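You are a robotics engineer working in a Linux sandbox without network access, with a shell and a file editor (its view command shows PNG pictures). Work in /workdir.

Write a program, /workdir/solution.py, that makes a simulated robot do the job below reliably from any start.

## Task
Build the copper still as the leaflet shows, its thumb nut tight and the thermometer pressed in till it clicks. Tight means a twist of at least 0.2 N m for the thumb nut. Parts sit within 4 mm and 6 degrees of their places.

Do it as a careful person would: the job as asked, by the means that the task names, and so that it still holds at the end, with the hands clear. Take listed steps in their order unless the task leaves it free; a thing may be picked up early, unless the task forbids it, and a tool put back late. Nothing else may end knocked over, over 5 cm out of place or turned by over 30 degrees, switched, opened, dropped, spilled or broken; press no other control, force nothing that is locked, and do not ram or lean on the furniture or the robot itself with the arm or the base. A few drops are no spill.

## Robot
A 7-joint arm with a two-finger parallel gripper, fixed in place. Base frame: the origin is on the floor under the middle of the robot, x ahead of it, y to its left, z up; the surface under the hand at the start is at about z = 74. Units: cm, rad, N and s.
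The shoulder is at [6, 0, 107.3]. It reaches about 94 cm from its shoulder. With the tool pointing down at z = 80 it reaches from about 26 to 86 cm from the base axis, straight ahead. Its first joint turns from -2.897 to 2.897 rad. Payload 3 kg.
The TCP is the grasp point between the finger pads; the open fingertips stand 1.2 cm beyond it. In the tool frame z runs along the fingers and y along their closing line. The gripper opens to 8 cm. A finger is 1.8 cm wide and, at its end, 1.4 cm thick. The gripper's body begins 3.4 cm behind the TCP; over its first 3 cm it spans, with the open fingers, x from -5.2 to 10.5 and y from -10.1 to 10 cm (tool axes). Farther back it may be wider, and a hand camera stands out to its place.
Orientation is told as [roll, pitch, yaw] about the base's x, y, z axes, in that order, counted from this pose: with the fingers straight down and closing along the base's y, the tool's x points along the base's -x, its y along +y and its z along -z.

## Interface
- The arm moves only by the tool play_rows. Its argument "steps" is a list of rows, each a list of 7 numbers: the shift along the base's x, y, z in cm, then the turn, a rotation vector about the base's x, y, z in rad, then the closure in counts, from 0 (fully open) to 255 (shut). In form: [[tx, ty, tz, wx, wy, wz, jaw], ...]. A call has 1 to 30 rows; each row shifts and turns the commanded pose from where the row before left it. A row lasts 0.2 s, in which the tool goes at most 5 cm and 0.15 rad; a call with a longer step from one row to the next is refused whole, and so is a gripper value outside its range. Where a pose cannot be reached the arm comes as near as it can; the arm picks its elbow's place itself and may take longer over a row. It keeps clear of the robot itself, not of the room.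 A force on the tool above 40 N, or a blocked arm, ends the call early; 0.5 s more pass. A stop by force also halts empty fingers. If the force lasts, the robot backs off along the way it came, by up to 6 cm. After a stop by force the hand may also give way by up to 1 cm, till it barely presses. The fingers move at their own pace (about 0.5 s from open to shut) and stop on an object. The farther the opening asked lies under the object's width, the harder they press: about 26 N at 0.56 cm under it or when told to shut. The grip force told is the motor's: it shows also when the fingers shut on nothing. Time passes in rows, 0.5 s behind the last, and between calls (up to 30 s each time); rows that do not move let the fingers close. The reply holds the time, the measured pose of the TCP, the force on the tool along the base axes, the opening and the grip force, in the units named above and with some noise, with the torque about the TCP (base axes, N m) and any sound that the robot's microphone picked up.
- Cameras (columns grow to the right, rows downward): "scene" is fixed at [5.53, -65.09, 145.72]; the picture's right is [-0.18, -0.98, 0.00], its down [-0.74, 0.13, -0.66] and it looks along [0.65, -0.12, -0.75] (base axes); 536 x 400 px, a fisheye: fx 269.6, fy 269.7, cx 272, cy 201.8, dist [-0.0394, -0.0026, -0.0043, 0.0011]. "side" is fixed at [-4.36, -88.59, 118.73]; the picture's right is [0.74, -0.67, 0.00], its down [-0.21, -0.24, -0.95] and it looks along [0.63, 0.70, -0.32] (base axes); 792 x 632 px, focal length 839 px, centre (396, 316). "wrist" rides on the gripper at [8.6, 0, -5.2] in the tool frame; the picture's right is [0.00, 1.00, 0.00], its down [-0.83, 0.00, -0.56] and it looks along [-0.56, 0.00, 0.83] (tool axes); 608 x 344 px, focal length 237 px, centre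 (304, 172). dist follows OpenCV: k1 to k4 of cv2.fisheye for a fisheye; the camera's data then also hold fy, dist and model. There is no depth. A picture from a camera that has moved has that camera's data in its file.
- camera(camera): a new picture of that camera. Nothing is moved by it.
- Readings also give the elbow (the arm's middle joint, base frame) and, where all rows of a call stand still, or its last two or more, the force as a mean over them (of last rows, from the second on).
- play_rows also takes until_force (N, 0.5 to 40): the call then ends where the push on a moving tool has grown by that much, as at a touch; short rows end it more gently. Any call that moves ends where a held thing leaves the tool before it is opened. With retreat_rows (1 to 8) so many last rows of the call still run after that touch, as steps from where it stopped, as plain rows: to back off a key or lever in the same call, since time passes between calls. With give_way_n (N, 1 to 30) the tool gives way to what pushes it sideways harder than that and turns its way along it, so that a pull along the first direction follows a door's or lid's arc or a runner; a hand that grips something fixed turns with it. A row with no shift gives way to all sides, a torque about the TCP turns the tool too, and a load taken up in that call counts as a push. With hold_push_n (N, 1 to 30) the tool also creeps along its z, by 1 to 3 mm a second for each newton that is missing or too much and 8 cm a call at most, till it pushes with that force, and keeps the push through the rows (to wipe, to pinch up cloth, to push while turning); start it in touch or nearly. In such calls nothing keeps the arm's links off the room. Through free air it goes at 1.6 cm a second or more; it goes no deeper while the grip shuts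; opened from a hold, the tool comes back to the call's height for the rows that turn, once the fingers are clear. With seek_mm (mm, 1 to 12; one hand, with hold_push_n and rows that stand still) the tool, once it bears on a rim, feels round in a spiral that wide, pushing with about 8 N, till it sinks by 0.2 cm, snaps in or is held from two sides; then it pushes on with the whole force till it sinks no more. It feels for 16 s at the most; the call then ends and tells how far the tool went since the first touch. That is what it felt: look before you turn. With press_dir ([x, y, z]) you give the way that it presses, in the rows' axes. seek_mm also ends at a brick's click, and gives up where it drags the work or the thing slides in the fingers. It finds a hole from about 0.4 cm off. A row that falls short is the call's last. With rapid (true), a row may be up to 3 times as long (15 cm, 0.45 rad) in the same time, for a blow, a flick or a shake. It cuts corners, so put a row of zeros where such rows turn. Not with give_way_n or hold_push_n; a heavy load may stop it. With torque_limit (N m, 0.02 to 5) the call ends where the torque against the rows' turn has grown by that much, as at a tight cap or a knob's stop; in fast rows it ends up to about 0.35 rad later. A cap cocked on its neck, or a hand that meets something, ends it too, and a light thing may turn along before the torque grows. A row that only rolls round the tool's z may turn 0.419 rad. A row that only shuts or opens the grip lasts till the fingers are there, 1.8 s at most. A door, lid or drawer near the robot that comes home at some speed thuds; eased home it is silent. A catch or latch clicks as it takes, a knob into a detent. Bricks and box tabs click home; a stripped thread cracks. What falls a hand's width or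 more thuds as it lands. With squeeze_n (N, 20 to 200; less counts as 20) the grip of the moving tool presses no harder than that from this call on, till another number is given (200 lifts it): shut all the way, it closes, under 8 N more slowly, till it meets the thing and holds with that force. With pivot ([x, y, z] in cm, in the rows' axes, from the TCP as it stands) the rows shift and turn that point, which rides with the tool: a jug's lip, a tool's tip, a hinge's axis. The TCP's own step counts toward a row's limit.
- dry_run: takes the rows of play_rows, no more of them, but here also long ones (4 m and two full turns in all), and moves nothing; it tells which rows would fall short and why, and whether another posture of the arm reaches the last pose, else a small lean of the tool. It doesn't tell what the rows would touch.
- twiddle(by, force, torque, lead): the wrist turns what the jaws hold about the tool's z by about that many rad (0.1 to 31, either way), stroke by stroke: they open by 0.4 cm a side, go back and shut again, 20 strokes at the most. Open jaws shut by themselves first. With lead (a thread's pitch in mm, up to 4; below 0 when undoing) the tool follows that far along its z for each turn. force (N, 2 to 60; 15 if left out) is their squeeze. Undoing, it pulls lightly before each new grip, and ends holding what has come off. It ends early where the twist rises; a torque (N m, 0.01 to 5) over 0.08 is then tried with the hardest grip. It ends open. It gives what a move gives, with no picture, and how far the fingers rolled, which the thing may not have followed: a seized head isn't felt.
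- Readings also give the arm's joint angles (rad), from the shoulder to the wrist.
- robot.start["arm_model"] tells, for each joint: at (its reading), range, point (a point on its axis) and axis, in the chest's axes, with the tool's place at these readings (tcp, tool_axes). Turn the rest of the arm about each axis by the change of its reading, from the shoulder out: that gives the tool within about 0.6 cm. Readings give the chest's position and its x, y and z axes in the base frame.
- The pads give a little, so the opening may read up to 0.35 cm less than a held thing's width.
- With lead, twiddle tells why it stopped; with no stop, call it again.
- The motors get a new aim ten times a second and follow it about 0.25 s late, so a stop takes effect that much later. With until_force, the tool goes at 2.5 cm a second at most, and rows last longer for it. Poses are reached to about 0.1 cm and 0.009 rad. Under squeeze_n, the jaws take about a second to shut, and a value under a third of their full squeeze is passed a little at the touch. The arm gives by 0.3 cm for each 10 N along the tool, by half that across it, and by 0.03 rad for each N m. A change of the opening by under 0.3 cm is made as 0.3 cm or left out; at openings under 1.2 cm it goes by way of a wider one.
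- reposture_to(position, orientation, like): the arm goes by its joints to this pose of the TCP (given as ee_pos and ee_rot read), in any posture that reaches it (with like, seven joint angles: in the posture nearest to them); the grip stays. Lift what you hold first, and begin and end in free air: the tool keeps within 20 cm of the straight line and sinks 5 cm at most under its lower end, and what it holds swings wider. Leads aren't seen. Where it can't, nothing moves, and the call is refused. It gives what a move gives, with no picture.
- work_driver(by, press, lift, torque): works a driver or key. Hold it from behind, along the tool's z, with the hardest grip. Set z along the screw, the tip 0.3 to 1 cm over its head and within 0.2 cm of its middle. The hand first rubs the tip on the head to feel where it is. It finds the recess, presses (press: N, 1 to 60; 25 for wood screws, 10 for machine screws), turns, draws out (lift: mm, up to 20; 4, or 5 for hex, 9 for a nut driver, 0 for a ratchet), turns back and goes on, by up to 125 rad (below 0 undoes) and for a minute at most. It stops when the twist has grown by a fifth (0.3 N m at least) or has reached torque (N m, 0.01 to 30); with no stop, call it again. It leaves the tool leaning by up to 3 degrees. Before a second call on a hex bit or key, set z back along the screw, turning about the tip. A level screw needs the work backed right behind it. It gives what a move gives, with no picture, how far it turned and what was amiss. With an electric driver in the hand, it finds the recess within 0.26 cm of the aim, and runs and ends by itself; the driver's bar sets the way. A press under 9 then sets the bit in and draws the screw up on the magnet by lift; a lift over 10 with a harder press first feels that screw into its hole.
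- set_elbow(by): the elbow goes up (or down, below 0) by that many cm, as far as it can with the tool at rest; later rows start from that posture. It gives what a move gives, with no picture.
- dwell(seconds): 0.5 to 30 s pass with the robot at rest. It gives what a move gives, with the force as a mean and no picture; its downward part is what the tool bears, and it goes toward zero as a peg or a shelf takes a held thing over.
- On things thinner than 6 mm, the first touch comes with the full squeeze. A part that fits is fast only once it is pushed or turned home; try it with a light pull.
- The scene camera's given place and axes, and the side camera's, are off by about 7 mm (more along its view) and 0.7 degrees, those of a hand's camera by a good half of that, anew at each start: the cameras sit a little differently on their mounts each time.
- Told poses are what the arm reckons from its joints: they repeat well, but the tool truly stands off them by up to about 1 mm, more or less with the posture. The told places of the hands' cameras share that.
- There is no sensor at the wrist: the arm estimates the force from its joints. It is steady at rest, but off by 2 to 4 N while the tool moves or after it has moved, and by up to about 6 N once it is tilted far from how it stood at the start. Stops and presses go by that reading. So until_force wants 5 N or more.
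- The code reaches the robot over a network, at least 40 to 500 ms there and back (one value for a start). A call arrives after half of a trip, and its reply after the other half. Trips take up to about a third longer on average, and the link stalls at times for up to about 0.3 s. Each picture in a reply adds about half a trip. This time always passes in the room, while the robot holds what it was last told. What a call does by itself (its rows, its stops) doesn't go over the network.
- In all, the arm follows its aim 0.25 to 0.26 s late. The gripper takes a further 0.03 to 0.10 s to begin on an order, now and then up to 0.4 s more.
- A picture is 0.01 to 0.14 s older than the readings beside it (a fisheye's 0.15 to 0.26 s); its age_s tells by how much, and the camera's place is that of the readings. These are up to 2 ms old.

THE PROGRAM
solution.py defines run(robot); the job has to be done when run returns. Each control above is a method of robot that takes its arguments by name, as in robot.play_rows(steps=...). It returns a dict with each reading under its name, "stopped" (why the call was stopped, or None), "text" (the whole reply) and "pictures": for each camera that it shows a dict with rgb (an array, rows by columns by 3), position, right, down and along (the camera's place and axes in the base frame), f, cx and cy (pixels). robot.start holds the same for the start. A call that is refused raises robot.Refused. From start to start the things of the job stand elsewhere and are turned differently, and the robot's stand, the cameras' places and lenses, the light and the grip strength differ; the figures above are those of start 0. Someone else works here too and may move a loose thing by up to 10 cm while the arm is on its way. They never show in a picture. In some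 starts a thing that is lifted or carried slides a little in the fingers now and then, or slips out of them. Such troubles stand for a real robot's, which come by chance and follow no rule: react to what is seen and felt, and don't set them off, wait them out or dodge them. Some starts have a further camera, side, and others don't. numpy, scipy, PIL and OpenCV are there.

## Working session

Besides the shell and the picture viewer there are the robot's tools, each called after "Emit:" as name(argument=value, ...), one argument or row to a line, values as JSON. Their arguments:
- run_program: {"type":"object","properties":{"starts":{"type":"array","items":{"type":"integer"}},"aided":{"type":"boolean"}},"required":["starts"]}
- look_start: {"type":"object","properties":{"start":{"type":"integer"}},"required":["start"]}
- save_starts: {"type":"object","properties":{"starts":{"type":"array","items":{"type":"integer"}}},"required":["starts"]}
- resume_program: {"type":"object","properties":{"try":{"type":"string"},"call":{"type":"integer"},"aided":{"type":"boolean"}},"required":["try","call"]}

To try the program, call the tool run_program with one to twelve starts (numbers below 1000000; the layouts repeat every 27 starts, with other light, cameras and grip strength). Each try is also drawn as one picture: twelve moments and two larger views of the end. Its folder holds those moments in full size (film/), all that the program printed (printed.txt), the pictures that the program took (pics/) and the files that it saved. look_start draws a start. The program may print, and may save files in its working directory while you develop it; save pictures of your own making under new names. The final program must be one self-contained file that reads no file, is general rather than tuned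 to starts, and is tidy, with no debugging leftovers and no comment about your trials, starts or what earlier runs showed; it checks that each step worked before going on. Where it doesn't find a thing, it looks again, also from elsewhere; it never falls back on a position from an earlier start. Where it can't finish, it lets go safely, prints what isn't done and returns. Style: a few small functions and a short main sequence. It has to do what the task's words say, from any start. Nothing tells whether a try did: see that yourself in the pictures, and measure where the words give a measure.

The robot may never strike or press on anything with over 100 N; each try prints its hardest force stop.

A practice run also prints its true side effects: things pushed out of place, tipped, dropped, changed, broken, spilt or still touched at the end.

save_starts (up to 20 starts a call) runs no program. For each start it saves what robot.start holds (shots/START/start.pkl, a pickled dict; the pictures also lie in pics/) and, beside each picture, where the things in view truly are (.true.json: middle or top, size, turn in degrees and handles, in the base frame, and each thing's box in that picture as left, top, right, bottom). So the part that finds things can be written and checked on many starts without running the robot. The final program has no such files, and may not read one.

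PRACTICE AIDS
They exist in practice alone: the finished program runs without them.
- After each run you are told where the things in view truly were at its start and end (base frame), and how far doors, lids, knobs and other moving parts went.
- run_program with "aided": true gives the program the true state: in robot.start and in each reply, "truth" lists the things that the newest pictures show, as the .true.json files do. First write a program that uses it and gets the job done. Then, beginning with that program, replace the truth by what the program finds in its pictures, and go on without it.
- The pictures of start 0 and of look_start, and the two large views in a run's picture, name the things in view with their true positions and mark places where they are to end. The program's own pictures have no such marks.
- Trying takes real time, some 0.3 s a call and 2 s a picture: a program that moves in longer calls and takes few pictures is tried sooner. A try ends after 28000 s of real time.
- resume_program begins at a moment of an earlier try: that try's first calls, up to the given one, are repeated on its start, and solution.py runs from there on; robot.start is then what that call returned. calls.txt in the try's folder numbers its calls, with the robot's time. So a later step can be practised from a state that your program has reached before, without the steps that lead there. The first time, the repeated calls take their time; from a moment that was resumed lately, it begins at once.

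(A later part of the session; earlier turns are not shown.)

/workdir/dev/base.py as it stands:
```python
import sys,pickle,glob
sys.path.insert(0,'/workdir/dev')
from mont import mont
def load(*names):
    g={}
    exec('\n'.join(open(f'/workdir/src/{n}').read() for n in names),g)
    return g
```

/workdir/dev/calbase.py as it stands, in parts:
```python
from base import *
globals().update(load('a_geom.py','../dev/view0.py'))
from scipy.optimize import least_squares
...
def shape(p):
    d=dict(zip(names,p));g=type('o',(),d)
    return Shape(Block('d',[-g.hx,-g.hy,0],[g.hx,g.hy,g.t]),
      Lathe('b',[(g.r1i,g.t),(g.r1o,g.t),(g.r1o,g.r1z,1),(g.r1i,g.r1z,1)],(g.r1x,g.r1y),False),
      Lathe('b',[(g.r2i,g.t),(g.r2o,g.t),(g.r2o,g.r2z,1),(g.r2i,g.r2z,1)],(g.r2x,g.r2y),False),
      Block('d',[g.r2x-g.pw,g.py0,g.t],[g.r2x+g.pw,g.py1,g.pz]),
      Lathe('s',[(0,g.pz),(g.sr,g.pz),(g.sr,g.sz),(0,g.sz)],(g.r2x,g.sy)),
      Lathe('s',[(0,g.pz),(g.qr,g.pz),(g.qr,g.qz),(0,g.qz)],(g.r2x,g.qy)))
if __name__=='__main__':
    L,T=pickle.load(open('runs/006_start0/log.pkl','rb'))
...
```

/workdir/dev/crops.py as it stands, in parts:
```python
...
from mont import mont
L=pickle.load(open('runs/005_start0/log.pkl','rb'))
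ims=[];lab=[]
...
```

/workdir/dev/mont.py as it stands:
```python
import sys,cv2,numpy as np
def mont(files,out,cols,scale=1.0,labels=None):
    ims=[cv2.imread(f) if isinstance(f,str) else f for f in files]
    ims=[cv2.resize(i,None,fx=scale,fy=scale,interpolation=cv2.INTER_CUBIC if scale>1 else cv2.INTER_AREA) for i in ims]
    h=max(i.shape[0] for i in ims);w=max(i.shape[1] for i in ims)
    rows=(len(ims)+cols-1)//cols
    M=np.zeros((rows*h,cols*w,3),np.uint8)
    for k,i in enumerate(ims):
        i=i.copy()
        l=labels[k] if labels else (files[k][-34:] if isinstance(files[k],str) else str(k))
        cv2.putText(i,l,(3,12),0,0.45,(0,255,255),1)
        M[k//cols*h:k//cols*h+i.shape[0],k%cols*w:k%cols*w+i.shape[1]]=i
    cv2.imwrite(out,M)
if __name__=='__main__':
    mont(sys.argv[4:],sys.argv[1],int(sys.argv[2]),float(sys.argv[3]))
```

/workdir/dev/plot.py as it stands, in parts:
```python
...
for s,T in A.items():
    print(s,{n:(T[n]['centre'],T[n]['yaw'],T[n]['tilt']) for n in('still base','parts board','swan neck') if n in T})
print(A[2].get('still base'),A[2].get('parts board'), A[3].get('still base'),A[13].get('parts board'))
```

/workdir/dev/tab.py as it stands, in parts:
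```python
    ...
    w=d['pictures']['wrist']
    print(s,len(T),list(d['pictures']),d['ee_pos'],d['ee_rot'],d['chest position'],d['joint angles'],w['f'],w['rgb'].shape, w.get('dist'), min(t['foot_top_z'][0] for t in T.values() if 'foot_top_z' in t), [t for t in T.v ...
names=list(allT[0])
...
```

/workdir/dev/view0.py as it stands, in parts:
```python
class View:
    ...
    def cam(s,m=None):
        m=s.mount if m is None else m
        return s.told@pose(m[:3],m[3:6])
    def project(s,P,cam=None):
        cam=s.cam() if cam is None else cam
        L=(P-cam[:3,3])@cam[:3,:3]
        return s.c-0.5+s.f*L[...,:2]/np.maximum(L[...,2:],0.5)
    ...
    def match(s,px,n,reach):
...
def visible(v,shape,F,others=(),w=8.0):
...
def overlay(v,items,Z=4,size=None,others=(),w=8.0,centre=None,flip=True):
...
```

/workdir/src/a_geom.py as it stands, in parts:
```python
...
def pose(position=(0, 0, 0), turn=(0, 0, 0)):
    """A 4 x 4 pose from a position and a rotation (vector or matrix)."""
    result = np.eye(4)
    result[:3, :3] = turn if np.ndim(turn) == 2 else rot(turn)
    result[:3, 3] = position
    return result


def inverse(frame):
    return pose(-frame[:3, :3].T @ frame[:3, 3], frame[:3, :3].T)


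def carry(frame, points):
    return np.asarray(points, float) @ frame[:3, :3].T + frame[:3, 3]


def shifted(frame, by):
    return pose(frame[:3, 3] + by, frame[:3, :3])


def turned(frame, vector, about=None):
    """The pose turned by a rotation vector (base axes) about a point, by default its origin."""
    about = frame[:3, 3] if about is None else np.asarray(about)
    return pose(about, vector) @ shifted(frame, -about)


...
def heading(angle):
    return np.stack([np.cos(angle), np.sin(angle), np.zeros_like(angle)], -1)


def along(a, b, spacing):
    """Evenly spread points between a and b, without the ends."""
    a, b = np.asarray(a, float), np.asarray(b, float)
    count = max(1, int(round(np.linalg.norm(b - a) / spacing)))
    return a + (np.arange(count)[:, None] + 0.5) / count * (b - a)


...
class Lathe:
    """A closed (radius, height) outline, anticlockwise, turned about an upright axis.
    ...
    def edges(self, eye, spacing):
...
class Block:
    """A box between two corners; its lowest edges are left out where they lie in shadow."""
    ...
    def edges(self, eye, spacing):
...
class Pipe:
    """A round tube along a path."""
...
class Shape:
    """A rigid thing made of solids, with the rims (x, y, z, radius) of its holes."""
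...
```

View /workdir/dev/v/m.png

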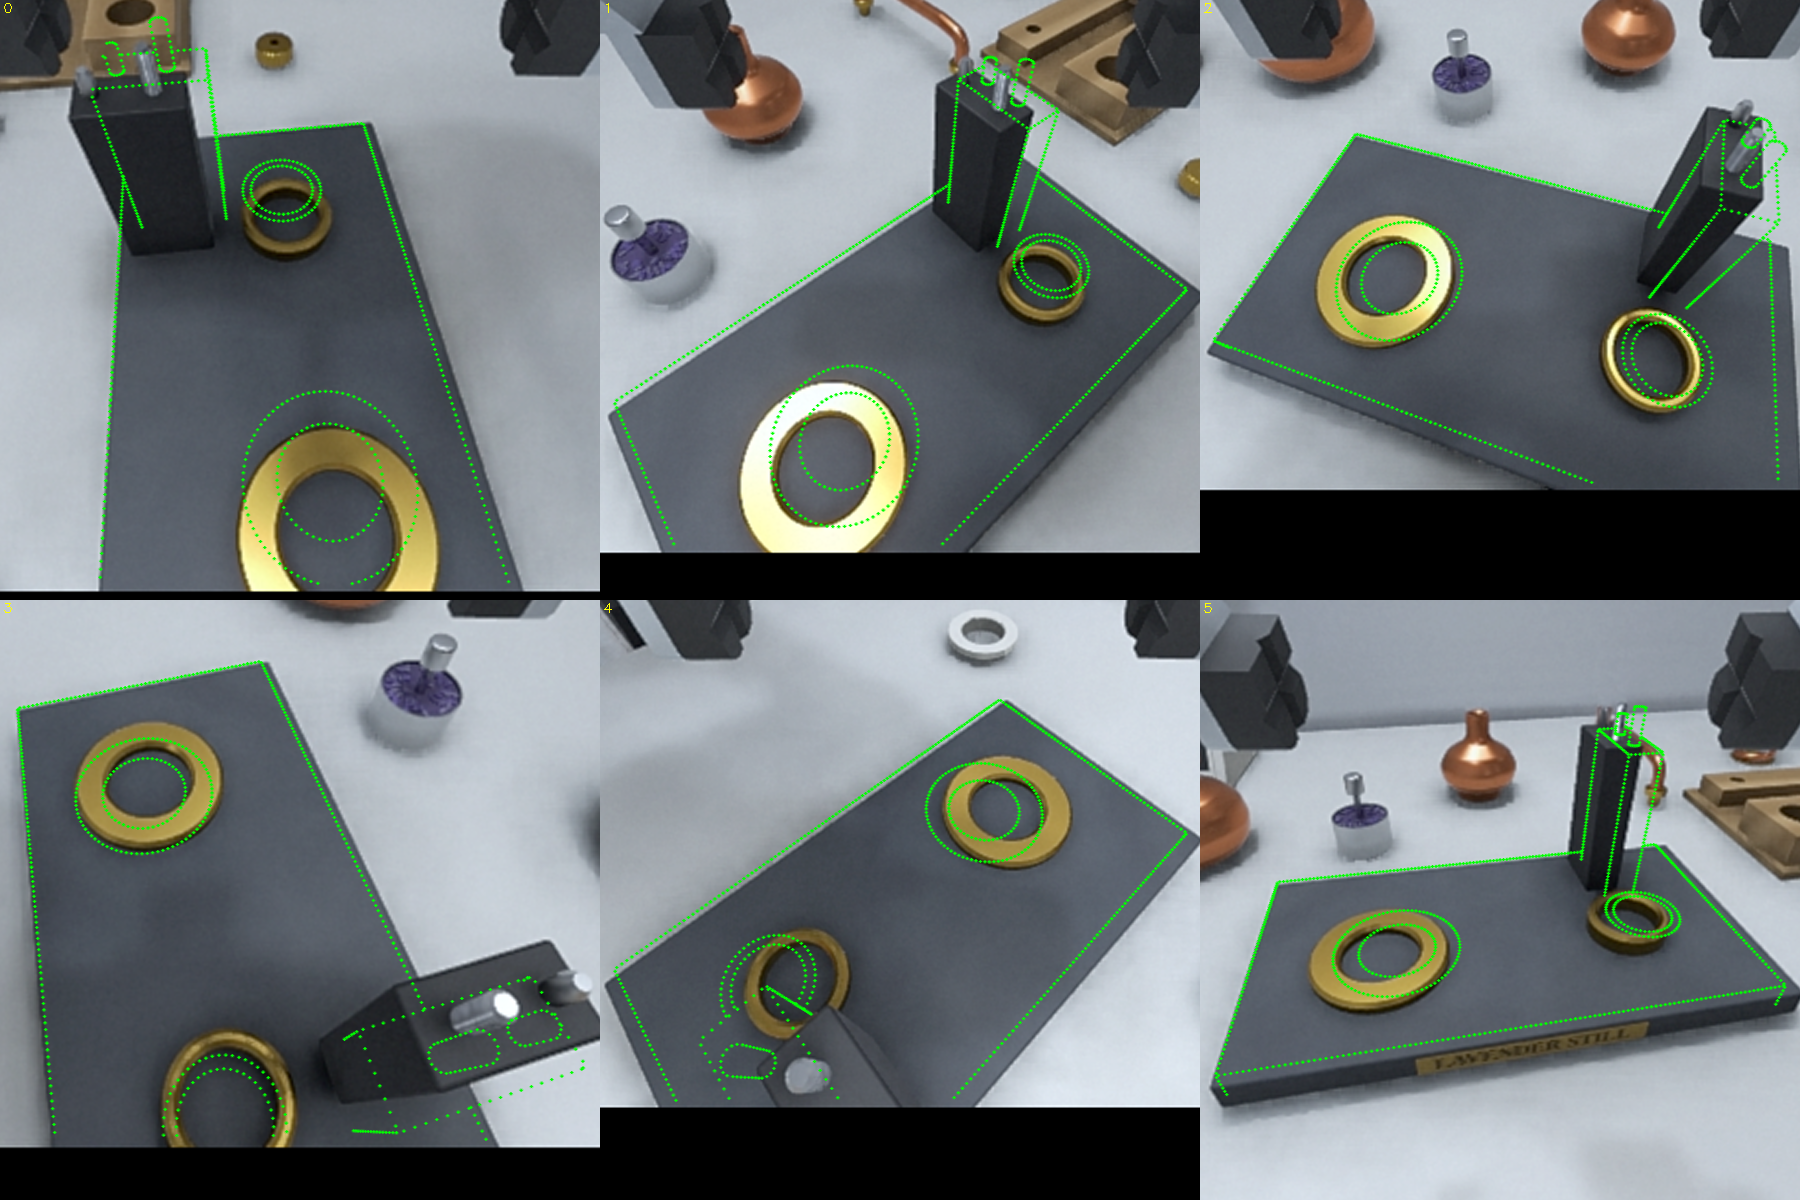

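```bash
cd /workdir; cat > dev/sfit.py <<'E'
from base import *
globals().update(load('a_geom.py','../dev/view0.py'))
from scipy.spatial import cKDTree
np.set_printoptions(precision=3,suppress=True,linewidth=200)
def raw(shape,eye,sp):
    found=[e for s in shape.solids for e in s.edges(eye,sp)]
    for *c,r in shape.rims:
        a=along([0],[2*np.pi],min(0.4,sp/r))[:,0]; found.append((c+r*heading(a),heading(a+np.pi/2)))
    return [np.vstack(c) for c in zip(*found)]
def sfit(mk,p,sig,groups,reaches=(8,5,3,2,1.5),msig=0,psig=(0,0,0,0,0,0),verbose=True):
    """groups: list of dict(views,F,mount,others). shape parameters p shared, prior sig"""
    p0=np.array(p,float);p=p0.copy();sig=np.broadcast_to(sig,p.shape).astype(float);n=len(p)
    psig=np.array(psig,float); ms=np.array([.5,.5,.7,.01,.01,.01])*msig
    for g in groups: g['d']=np.zeros(6); g.setdefault('F0',g['F'].copy())
    def Fof(g,d): return shifted(turned(g['F0'],d[3:]),d[:3])
    for reach in reaches:
        S=mk(p);h=0.02
        Sp=[mk(p+h*np.eye(n)[i]) if sig[i]>0 else None for i in range(n)]
        N=n+12*len(groups);H=np.zeros((N,N));b=np.zeros(N);allr=[]
        for gi,g in enumerate(groups):
            F=g['F']=Fof(g,g['d'])
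            for v in g['views']:
                v.mount=g['mount']
                P,px,nr=visible(v,S,F,g.get('others',()),getattr(v,'w',8.0))
                if len(P)<5: continue
                off,st=v.match(px,nr,reach)
                J=np.zeros((len(P),N));eye=carry(inverse(F),v.cam()[:3,3])
                Q0,T0=raw(S,eye,0.03);k0=cKDTree(Q0).query(P)[1]
                for i in range(n):
                    if Sp[i] is None: continue
                    Q,T=raw(Sp[i],eye,0.03);dd,k=cKDTree(Q).query(P)
                    D=Q[k]-P;D-=T[k]*np.sum(D*T[k],1)[:,None]
                    D0=Q0[k0]-P;D0-=T0[k0]*np.sum(D0*T0[k0],1)[:,None]
                    J[:,i]=np.sum((v.project(carry(F,P+D-D0))-px)*nr,1)/h*(dd<0.06)
                for i in range(6):
                    e=np.eye(6)[i]*1e-3
                    J[:,n+12*gi+i]=np.sum((v.project(carry(F,P),v.cam(g['mount']+e))-px)*nr,1)/1e-3
                    J[:,n+12*gi+6+i]=np.sum((v.project(carry(Fof(g,g['d']+e),P))-px)*nr,1)/1e-3
                w=np.minimum(st/0.15,1)**2/(1+(off/(0.35*reach))**2)**2/4
                H+=J.T@(J*w[:,None]);b+=J.T@(w*off);allr.append(off[st>0.1])
        x=np.r_[p-p0,np.concatenate([np.r_[g['mount'],g['d']] for g in groups])]
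        sg=np.r_[sig,np.tile(np.r_[ms,psig],len(groups))];fr=sg>0
        dx=np.zeros(N);dx[fr]=np.linalg.solve(H[fr][:,fr]+np.diag(1/sg[fr]**2),b[fr]-x[fr]/sg[fr]**2)
        p=p+dx[:n]
        for gi,g in enumerate(groups):
            g['mount']=g['mount']+dx[n+12*gi:n+12*gi+6];g['d']=g['d']+dx[n+12*gi+6:n+12*gi+12];g['F']=Fof(g,g['d'])
            for v in g['views']: v.mount=g['mount']
        if verbose: print(reach,'median abs',np.median(np.abs(np.concatenate(allr))).round(3))
    return p
E
cat > dev/calbase2.py <<'E'
from sfit import *
from calbase import names,shape
p0=np.array([1.6,14,7.5,-7,-1.5,3.6,2.15,2.1,7.5,-1.5,2.2,1.75,2.6,1.05,2.2,7.2,11.2,3.7,0.3,13.2,6.2,0.28,12.3])
G=[]
for s in (0,1,2,6,11,13,20,23):
    L,T=pickle.load(open(f'runs/006_start{s}/log.pkl','rb'))
    b=T['still base'];F=pose([*b['centre'][:2],74],[0,0,np.radians(b['yaw'])])
    G.append(dict(views=[View(l['cam']) for l in L if l['tag']=='cal'],F=F,mount=np.zeros(6),s=s))
sig=np.full(len(p0),0.3)
p=sfit(shape,p0,0,G,(10,8,5),1,(.05,.05,.05,0,0,.002))
p=sfit(shape,p0,sig,G,(5,4,3,2,1.5,1.5),1,(.1,.1,.1,0.002,0.002,.003))
print(dict(zip(names,p.round(3).tolist())))
for g in G: print(g['s'],g['mount'],g['d'])
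pickle.dump({g['s']:g['mount'] for g in G},open('dev/mounts.pkl','wb'))
mont([overlay(v,[(shape(p),G[0]['F'])],0) for v in G[0]['views'][:6]],'dev/v/m.png',3)
E
time python3 dev/calbase2.py
```

```text
10 median abs 2.632
8 median abs 1.544
5 median abs 1.04
5 median abs 1.284
4 median abs 0.789
3 median abs 0.578
2 median abs 0.448
1.5 median abs 0.388
1.5 median abs 0.371
{'t': 1.778, 'hx': 14.009, 'hy': 7.505, 'r1x': -7.004, 'r1y': -1.279, 'r1o': 3.648, 'r1i': 2.143, 'r1z': 2.197, 'r2x': 7.471, 'r2y': -1.386, 'r2o': 2.13, 'r2i': 1.81, 'r2z': 2.537, 'pw': 1.054, 'py0': 2.356, 'py1': 7.085, 'pz': 11.087, 'sy': 3.752, 'sr': 0.288, 'sz': 13.11, 'qy': 6.261, 'qr': 0.267, 'qz': 12.211}
0 [-0.158  0.092  0.691 -0.008  0.015  0.008] [-0.023  0.087  0.022 -0.003 -0.001 -0.   ]
1 [-0.009  0.071 -0.039  0.015  0.001  0.003] [-0.063  0.076 -0.018  0.003  0.001  0.   ]
2 [ 0.002 -0.068  0.128 -0.003 -0.01  -0.006] [-0.024 -0.003 -0.037 -0.001  0.001 -0.002]
6 [-0.108  0.146 -0.146 -0.001  0.008  0.003] [ 0.009  0.02   0.013 -0.002 -0.001 -0.001]
11 [-0.221  0.02  -0.182  0.006  0.005 -0.003] [ 0.063  0.001 -0.012 -0.    -0.002 -0.001]
13 [-0.001 -0.007 -0.141  0.013 -0.008 -0.006] [-0.06   0.021 -0.026  0.003  0.001 -0.   ]
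20 [-0.186 -0.086 -0.017 -0.001 -0.007 -0.004] [ 0.023  0.002 -0.013  0.001 -0.001  0.001]
23 [-0.053 -0.294  0.737 -0.003  0.001 -0.   ] [-0.111  0.063  0.063 -0.001  0.002 -0.   ]
real	0m29.938s
user	0m58.751s
sys	0m0.223s
```

View /workdir/dev/v/m.png

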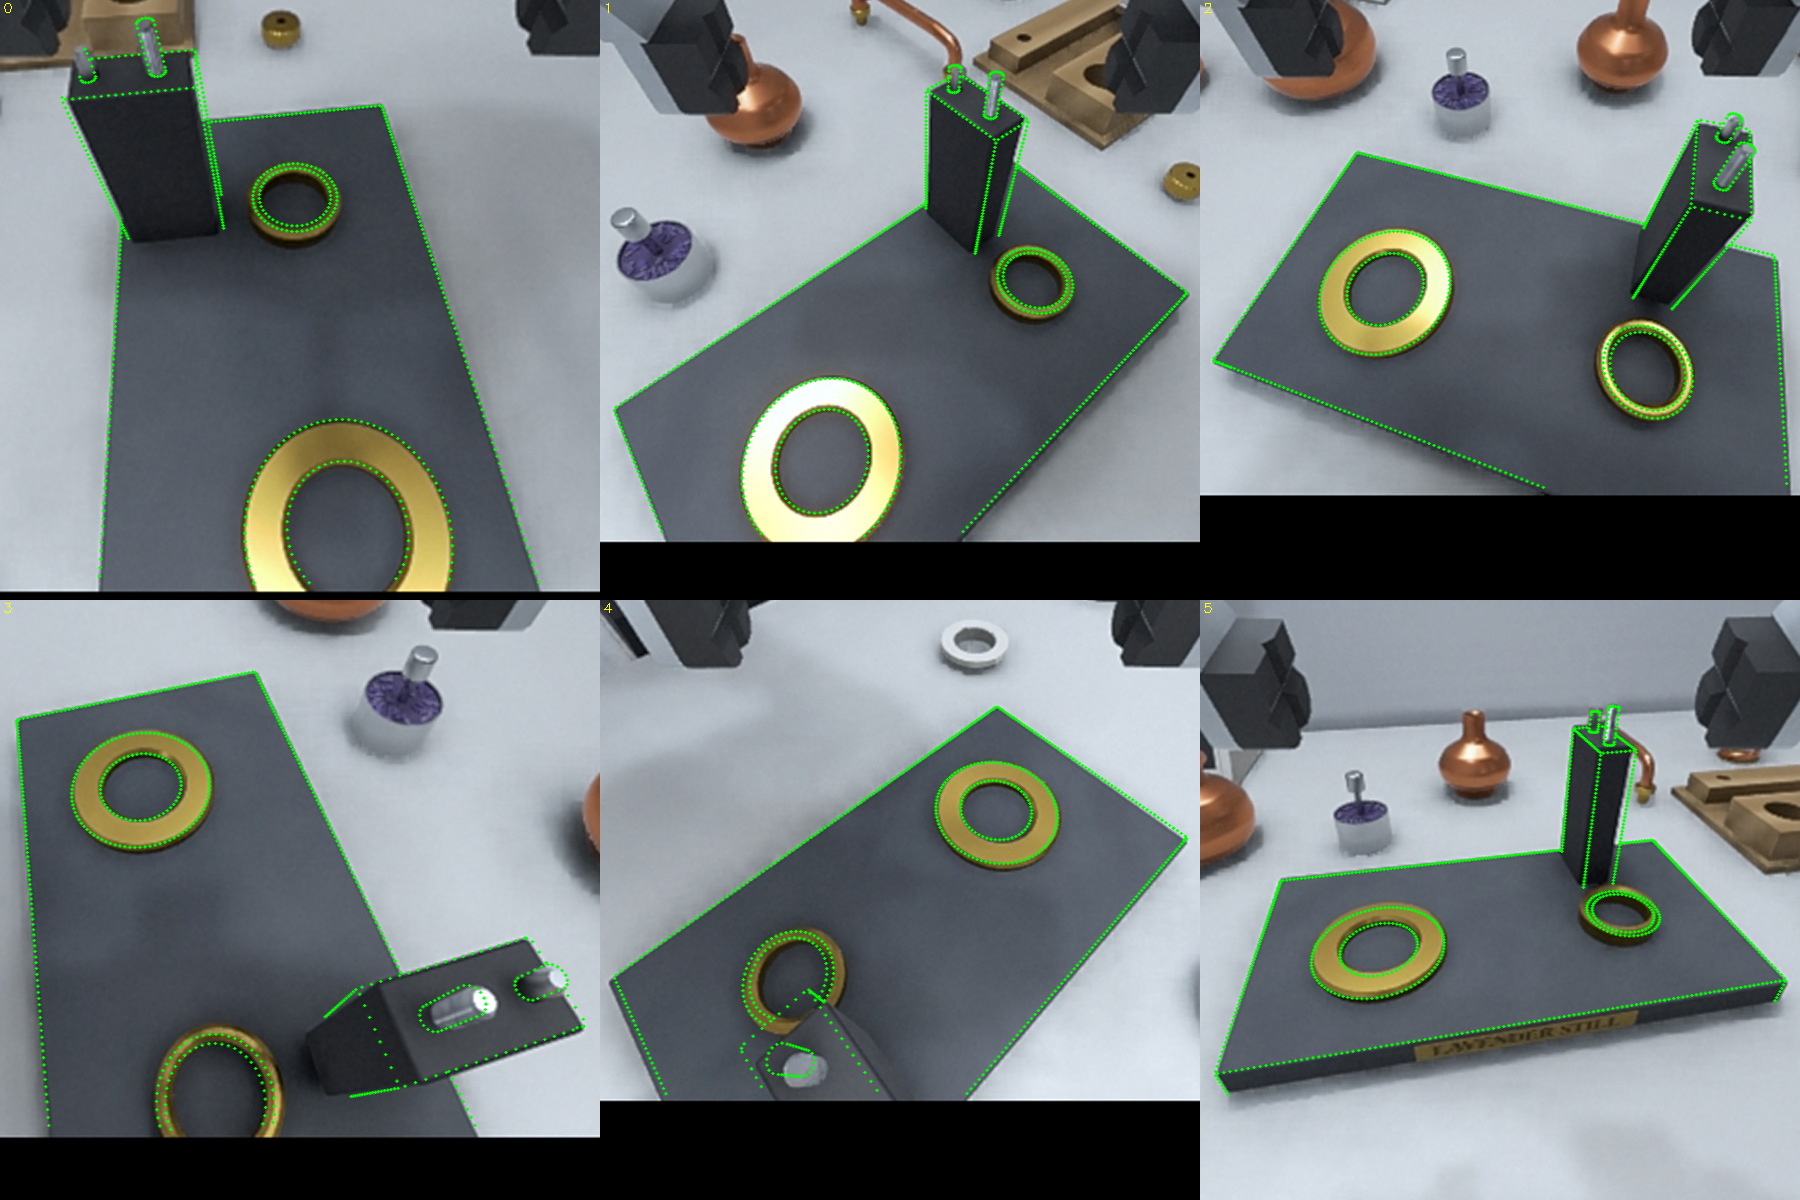

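```bash
cd /workdir; export OMP_NUM_THREADS=1 OPENBLAS_NUM_THREADS=1; python3 - <<'E'
import re
s=open('dev/calbase2.py').read()
s=s.replace("p0=np.array([1.6,14,7.5,-7,-1.5,3.6,2.15,2.1,7.5,-1.5,2.2,1.75,2.6,1.05,2.2,7.2,11.2,3.7,0.3,13.2,6.2,0.28,12.3])","p0=np.array([1.8,14,7.5,-7,-1.25,3.65,2.15,2.3,7.5,-1.25,2.2,1.75,2.8,1.0,2.6,6.9,11.3,3.75,0.3,13.2,6.25,0.28,12.3]);M=pickle.load(open('dev/mounts.pkl','rb'))")
s=s.replace("mount=np.zeros(6)","mount=M[s]").replace("(10,8,5)","(4,3)").replace("(5,4,3,2,1.5,1.5)","(4,4,3,3,2,2,1.5,1.5)")
s=s.replace("G[0]['views'][:6]]","G[0]['views'][:3]+G[5]['views'][:1]+G[0]['views'][3:5]]").replace("[(shape(p),G[0]['F'])]","[(shape(p),[g for g in G if v in g['views']][0]['F'])]")
open('dev/calbase2.py','w').write(s)
E
time python3 dev/calbase2.py
```

```text
4 median abs 0.725
3 median abs 0.524
4 median abs 0.682
4 median abs 0.458
3 median abs 0.384
3 median abs 0.368
2 median abs 0.322
2 median abs 0.311
1.5 median abs 0.286
1.5 median abs 0.28
{'t': 1.778, 'hx': 13.81, 'hy': 7.398, 'r1x': -6.939, 'r1y': -1.191, 'r1o': 3.603, 'r1i': 2.121, 'r1z': 2.277, 'r2x': 7.302, 'r2y': -1.186, 'r2o': 2.063, 'r2i': 1.836, 'r2z': 2.746, 'pw': 0.907, 'py0': 2.646, 'py1': 6.884, 'pz': 11.056, 'sy': 3.798, 'sr': 0.257, 'sz': 13.035, 'qy': 6.195, 'qr': 0.223, 'qz': 12.146}
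0 [-0.059  0.199  1.251 -0.001  0.013  0.003] [-0.026  0.028 -0.04  -0.002 -0.001 -0.   ]
1 [ 0.077 -0.206  0.282  0.008 -0.001  0.003] [-0.07   0.096 -0.022  0.002  0.001  0.   ]
2 [ 0.005 -0.069  0.457 -0.001 -0.01  -0.006] [-0.027 -0.028 -0.025 -0.     0.001 -0.001]
6 [0.115 0.162 0.199 0.002 0.    0.   ] [ 0.008 -0.042  0.041 -0.001 -0.001 -0.001]
11 [-0.232 -0.143  0.116  0.002  0.005 -0.002] [ 0.084 -0.006  0.024  0.001 -0.001 -0.001]
13 [-0.115 -0.271  0.197  0.006 -0.004 -0.003] [-0.056  0.075 -0.025  0.002  0.003 -0.   ]
20 [-0.32  -0.192  0.324 -0.002 -0.003 -0.002] [ 0.03   0.018 -0.011  0.001  0.    -0.   ]
23 [-0.072 -0.354  1.179 -0.001  0.001  0.001] [-0.117  0.032 -0.014  0.001  0.002 -0.   ]
real	0m39.321s
user	0m39.129s
sys	0m0.200s
```

View /workdir/dev/v/m.png

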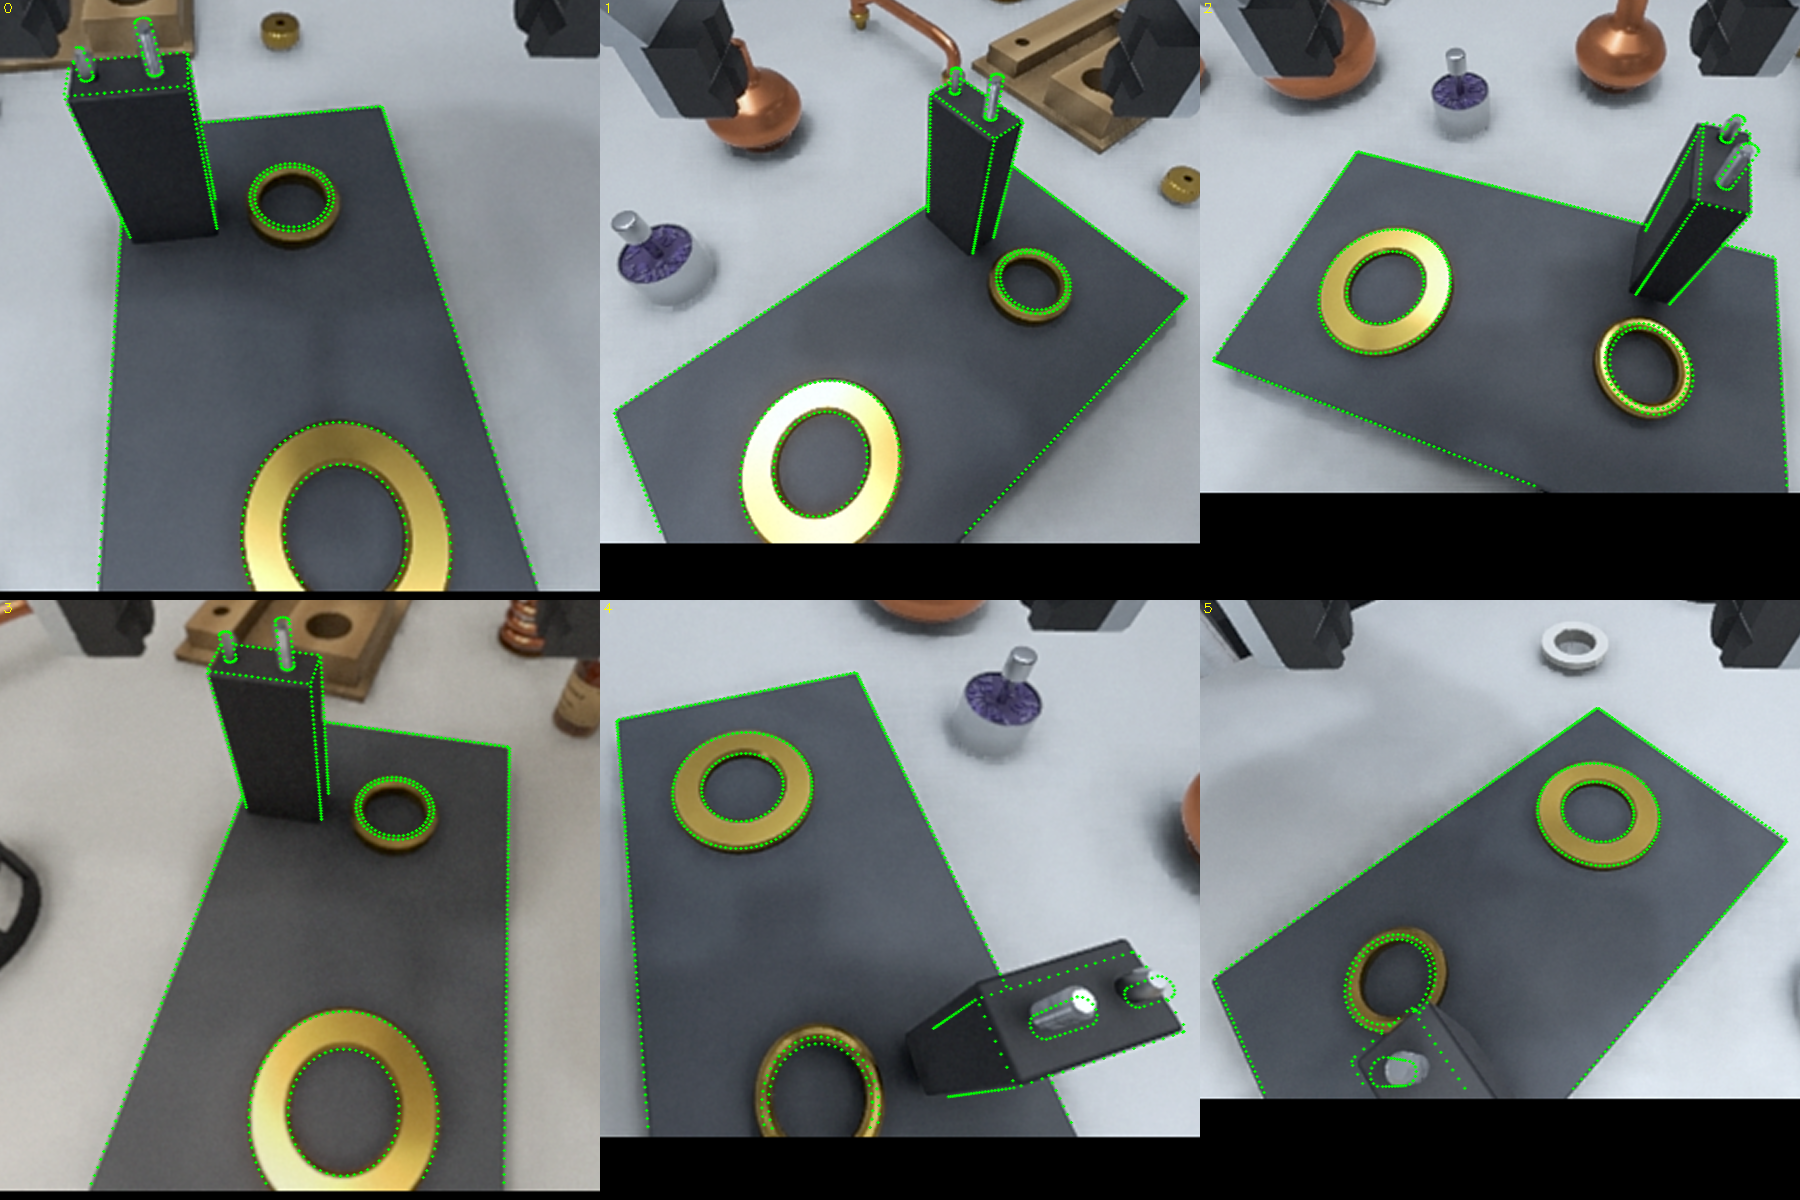

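```bash
cd /workdir; export OMP_NUM_THREADS=1 OPENBLAS_NUM_THREADS=1; python3 - <<'E'
import re
s=open('dev/calbase2.py').read()
s=re.sub(r"p0=np.array\(.*?\);","p0=np.array([1.8,13.98,7.48,-7,-1.2,3.65,2.15,2.3,7.1,-1.2,2.2,1.75,2.8,1.0,2.7,7.0,11.2,3.8,0.28,13.2,6.3,0.25,12.3]);",s)
s=s.replace("sig=np.full(len(p0),0.3)","sig=np.full(len(p0),0.3);sig[1:3]=0")
s=s.replace("mount=M[s]","mount=M[s]-[0,0,.35,0,0,0]").replace("(4,3),1","(5,4,3),1")
open('dev/calbase2.py','w').write(s)
E
time python3 dev/calbase2.py
```

```text
5 median abs 0.829
4 median abs 0.529
3 median abs 0.429
4 median abs 0.676
4 median abs 0.389
3 median abs 0.298
3 median abs 0.27
2 median abs 0.254
2 median abs 0.237
1.5 median abs 0.223
1.5 median abs 0.216
{'t': 1.745, 'hx': 13.98, 'hy': 7.48, 'r1x': -6.998, 'r1y': -1.193, 'r1o': 3.638, 'r1i': 2.129, 'r1z': 2.291, 'r2x': 6.984, 'r2y': -1.192, 'r2o': 2.286, 'r2i': 1.701, 'r2z': 2.842, 'pw': 1.064, 'py0': 2.676, 'py1': 6.733, 'pz': 11.355, 'sy': 3.815, 'sr': 0.284, 'sz': 13.208, 'qy': 6.126, 'qr': 0.225, 'qz': 12.399}
0 [0.115 0.449 1.081 0.006 0.007 0.   ] [-0.019 -0.046 -0.031 -0.    -0.    -0.   ]
1 [ 0.071 -0.156 -0.005  0.008 -0.001  0.004] [-0.069  0.116  0.01   0.001  0.    -0.001]
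2 [ 0.011  0.028  0.231  0.001 -0.009 -0.008] [-0.03  -0.035 -0.028  0.     0.     0.   ]
6 [ 0.154  0.264 -0.061  0.003 -0.001 -0.001] [ 0.009 -0.051  0.06  -0.001 -0.001 -0.   ]
11 [-0.271 -0.149 -0.141  0.001  0.007 -0.004] [ 0.095  0.001  0.022 -0.001 -0.001  0.001]
13 [-0.11  -0.245 -0.085  0.006 -0.004 -0.003] [-0.068  0.079 -0.004  0.002  0.001 -0.001]
20 [-0.319 -0.161  0.055 -0.003 -0.003 -0.001] [ 0.029  0.027  0.008 -0.    -0.001 -0.001]
23 [ 0.012 -0.267  0.943  0.    -0.002 -0.   ] [-0.125  0.017 -0.01   0.002  0.001 -0.001]
real	0m37.937s
user	0m37.763s
sys	0m0.164s
```

View /workdir/dev/v/m.png

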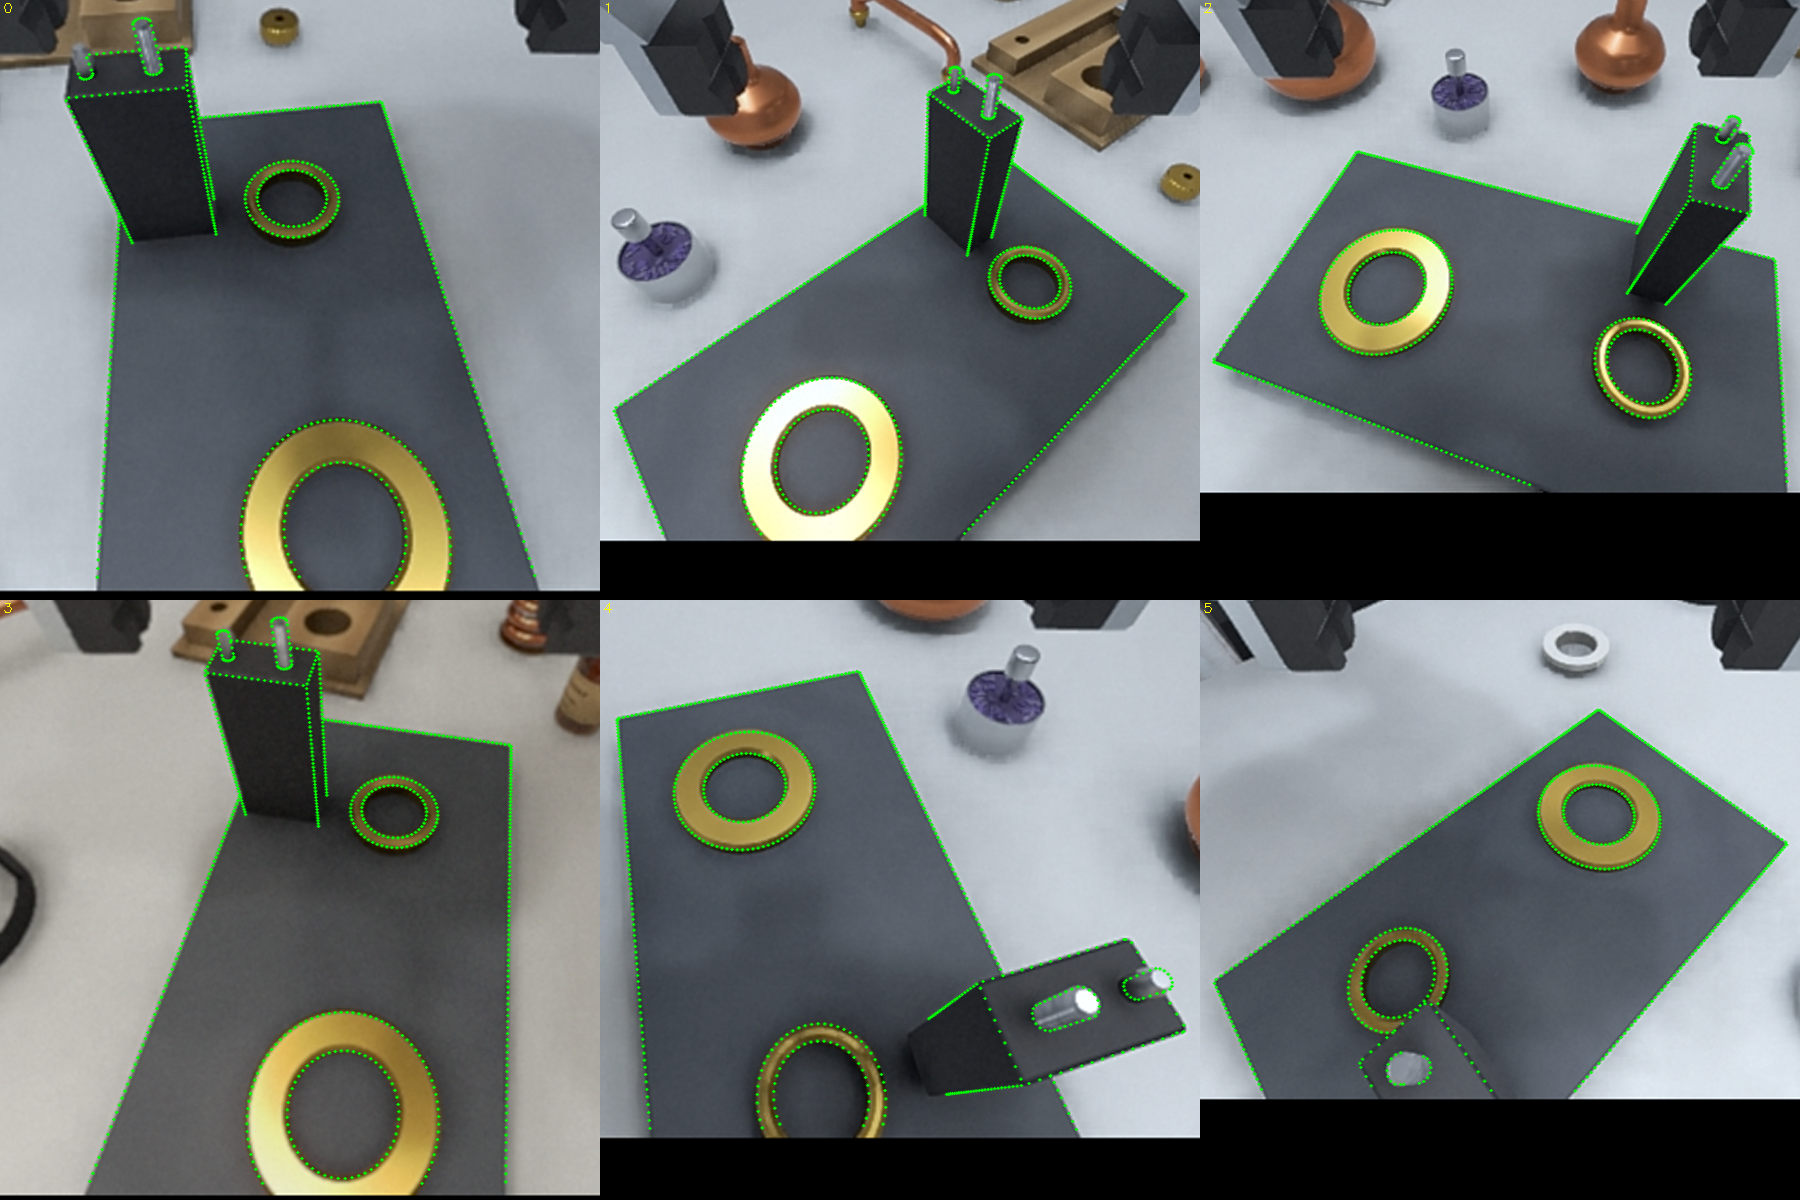

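```bash
cd /workdir; export OMP_NUM_THREADS=1 OPENBLAS_NUM_THREADS=1; cat > dev/parts0.py <<'E'
from sfit import *
import re
# numbers that end in ~ are free
SRC={
'spirit burner':"Shape(Lathe('brass',[(0,0),(1.85~,0),(2.0~,0.15),(2.0~,2.1~,1),(0.8~,2.5~),(0.8~,2.75~),(0.3~,3.0~),(0.3~,3.3),(0,3.3)]))",
'stove ring':"Shape(Lathe('black',[(3.3~,4.0~),(4.25~,4.0~),(4.25~,5.0),(3.3~,4.8~)]),Lathe('black',[(3.75~,0),(4.25~,0),(4.25~,1.0~),(3.75~,1.0~)]))",
'boiler pot':"Shape(Lathe('copper',[(0,0),(3.2~,0),(4.2~,1),(4.8~,2),(5.0~,3),(4.8~,4),(4.1~,5),(3.1~,5.8),(2.4~,6.2),(2.4~,7.1),(2.85~,7.15~),(2.85~,7.5,1),(2.05~,7.5,1),(2.05,1),(0,1)]))",
'seal ring':"Shape(Lathe('white',[(1.7~,0),(2.0,0),(2.0,0.9),(2.85~,0.9~),(2.85~,1.4,1),(1.8~,1.4,1)]))",
'herb column':"Shape(Lathe('copper',[(1.4,0),(1.65,0),(1.65,1),(2.6~,1.1~),(2.6~,5.5),(2.8~,5.6~),(2.8~,5.9~),(2.4~,6.0,1),(2.3,1.4),(1.4,1.2)]))",
'lavender basket':"Shape(Lathe('purple',[(0,0),(2.2~,0),(2.2~,2.8~,1),(0,2.8)]),Lathe('steel',[(0,2.8),(0.25~,2.8),(0.25~,4.7),(0.65~,4.7~),(0.65~,6.15~),(0,6.2)]))",
'onion head':"Shape(Lathe('copper',[(0,0),(2.2~,0),(2.2~,0.9),(2.8~,1.2),(3.5~,2.1),(3.7~,2.9),(3.4~,3.8),(2.3~,4.8),(1.2~,5.6),(1.05~,6),(1.05~,7.8,1),(0.65~,7.8,1),(0.65,6),(0,6)]))",
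'receiver bottle':"Shape(Lathe('amber',[(0,0),(1.5~,0),(1.6~,0.2),(1.6~,5.3~),(1.35~,5.9~),(0.85~,6.3~),(0.9~,7.9),(0,7.9)]))",
'cooler jacket':"Shape(Lathe('copper',[(0,0),(0.35,0),(0.35,1.4),(1.6,1.4),(1.6,2.4),(2.75~,2.4~),(2.75~,11.3),(2.95~,11.4~),(2.95~,11.7~),(2.55~,11.8,1),(2.5,2.8),(0,2.8)]))",
'cooling coil':"Shape(Lathe('copper',[(0,0),(2.3~,0),(2.3~,0.4~),(2.15~,0.5),(2.15~,7.8),(0,7.8)]),Lathe('brass',[(2.1~,8.3~),(2.4~,8.3~),(2.4~,8.8~),(2.1~,8.8~)]),Lathe('brass',[(0,10.5),(0.5,10.5),(1.05~,10.9~),(1.05~,13.1,1),(0.65~,13.1,1),(0.6,11.5),(0,11.5)]))",
'thumb nut':"Shape(Lathe('brass',[(0.3,0),(0.8,0),(0.8,0.3),(1.33~,0.3~),(1.33~,1.55~,1),(0.3~,1.6,1)]))",
'thermometer':"Shape(Lathe('white',[(0,0),(0.25,0),(0.25,1.5),(1.6~,1.5~),(1.6~,3.0~,1),(0,3.0)]))",
'cooler bracket':"Shape(Block('steel',[-2.4~,-5.4~,0],[2.4~,5.4~,0.8],True),rims=[(0,-2.7~,0.8,1.7~),(0,2.3~,0.8,0.33~),(0,4.6~,0.8,0.3~)])",
'swan neck':"Shape(Lathe('brass',[(0,0),(0.5~,0),(0.55~,0.9),(1.05~,0.9~),(1.05~,1.4~),(0,1.4)],(-7,0)),Lathe('brass',[(0,0),(0.5~,0),(0.55~,0.9),(1.05~,0.9~),(1.05~,1.4~),(0,1.4)],(7,0)),Lathe('copper',[(0,1.4),(0.8~,1.4),(0.8~,5.4,1),(0.3~,5.4,1),(0.3,4),(0,4)],(-7,0)),Pipe('copper',0.55~,[(-7,0,3.5~),(-4.5,0,4.2~),(5,0,3.6~),(6.4~,0,3.1~),(7,0,2.2~),(7,0,1.4)]))",
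}
def parse(src):
    p=[float(x) for x in re.findall(r'(-?[\d.]+)~',src)]
    t=re.sub(r'-?[\d.]+~','{}',src)
    return np.array(p),(lambda q:eval(t.format(*q))),(lambda q:t.format(*[f'{x:.2f}~' for x in q]))
def tpose(t):
    F=pose([*t['centre'][:2],t['foot_top_z'][0]],[0,0,np.radians(t['yaw'])]); return F
def data(s):
    L,T=pickle.load(open(f'runs/006_start{s}/log.pkl','rb'))
    if s==0: L=L+pickle.load(open('runs/005_start0/log.pkl','rb'))
    m=pickle.load(open('dev/mounts.pkl','rb'))[s]
    V=[View(l['cam']) for l in L]
    for v,l in zip(V,L): v.mount=m; v.tag=l['tag']
    return V,T,m
if __name__=='__main__':
    V,T,m=data(0);ims=[];lab=[]
    for n in list(SRC)[int(sys.argv[1]):int(sys.argv[2])]:
        p,mk,fmt=parse(SRC[n]);F=tpose(T[n])
        vs=[v for v in V if v.tag[0]==n]
        if len(vs)<2: vs+=[sorted([v for v in V if v not in vs and len(visible(v,mk(p),F)[0])>60],key=lambda v:np.linalg.norm(v.told[:3,3]-F[:3,3]))[0]]
        for v in vs: ims.append(overlay(v,[(mk(p),F)],0,450));lab.append(n)
    mont(ims,'dev/v/m.png',4,1,lab)
E
python3 dev/parts0.py 0 8
```

```text
(no output)
```

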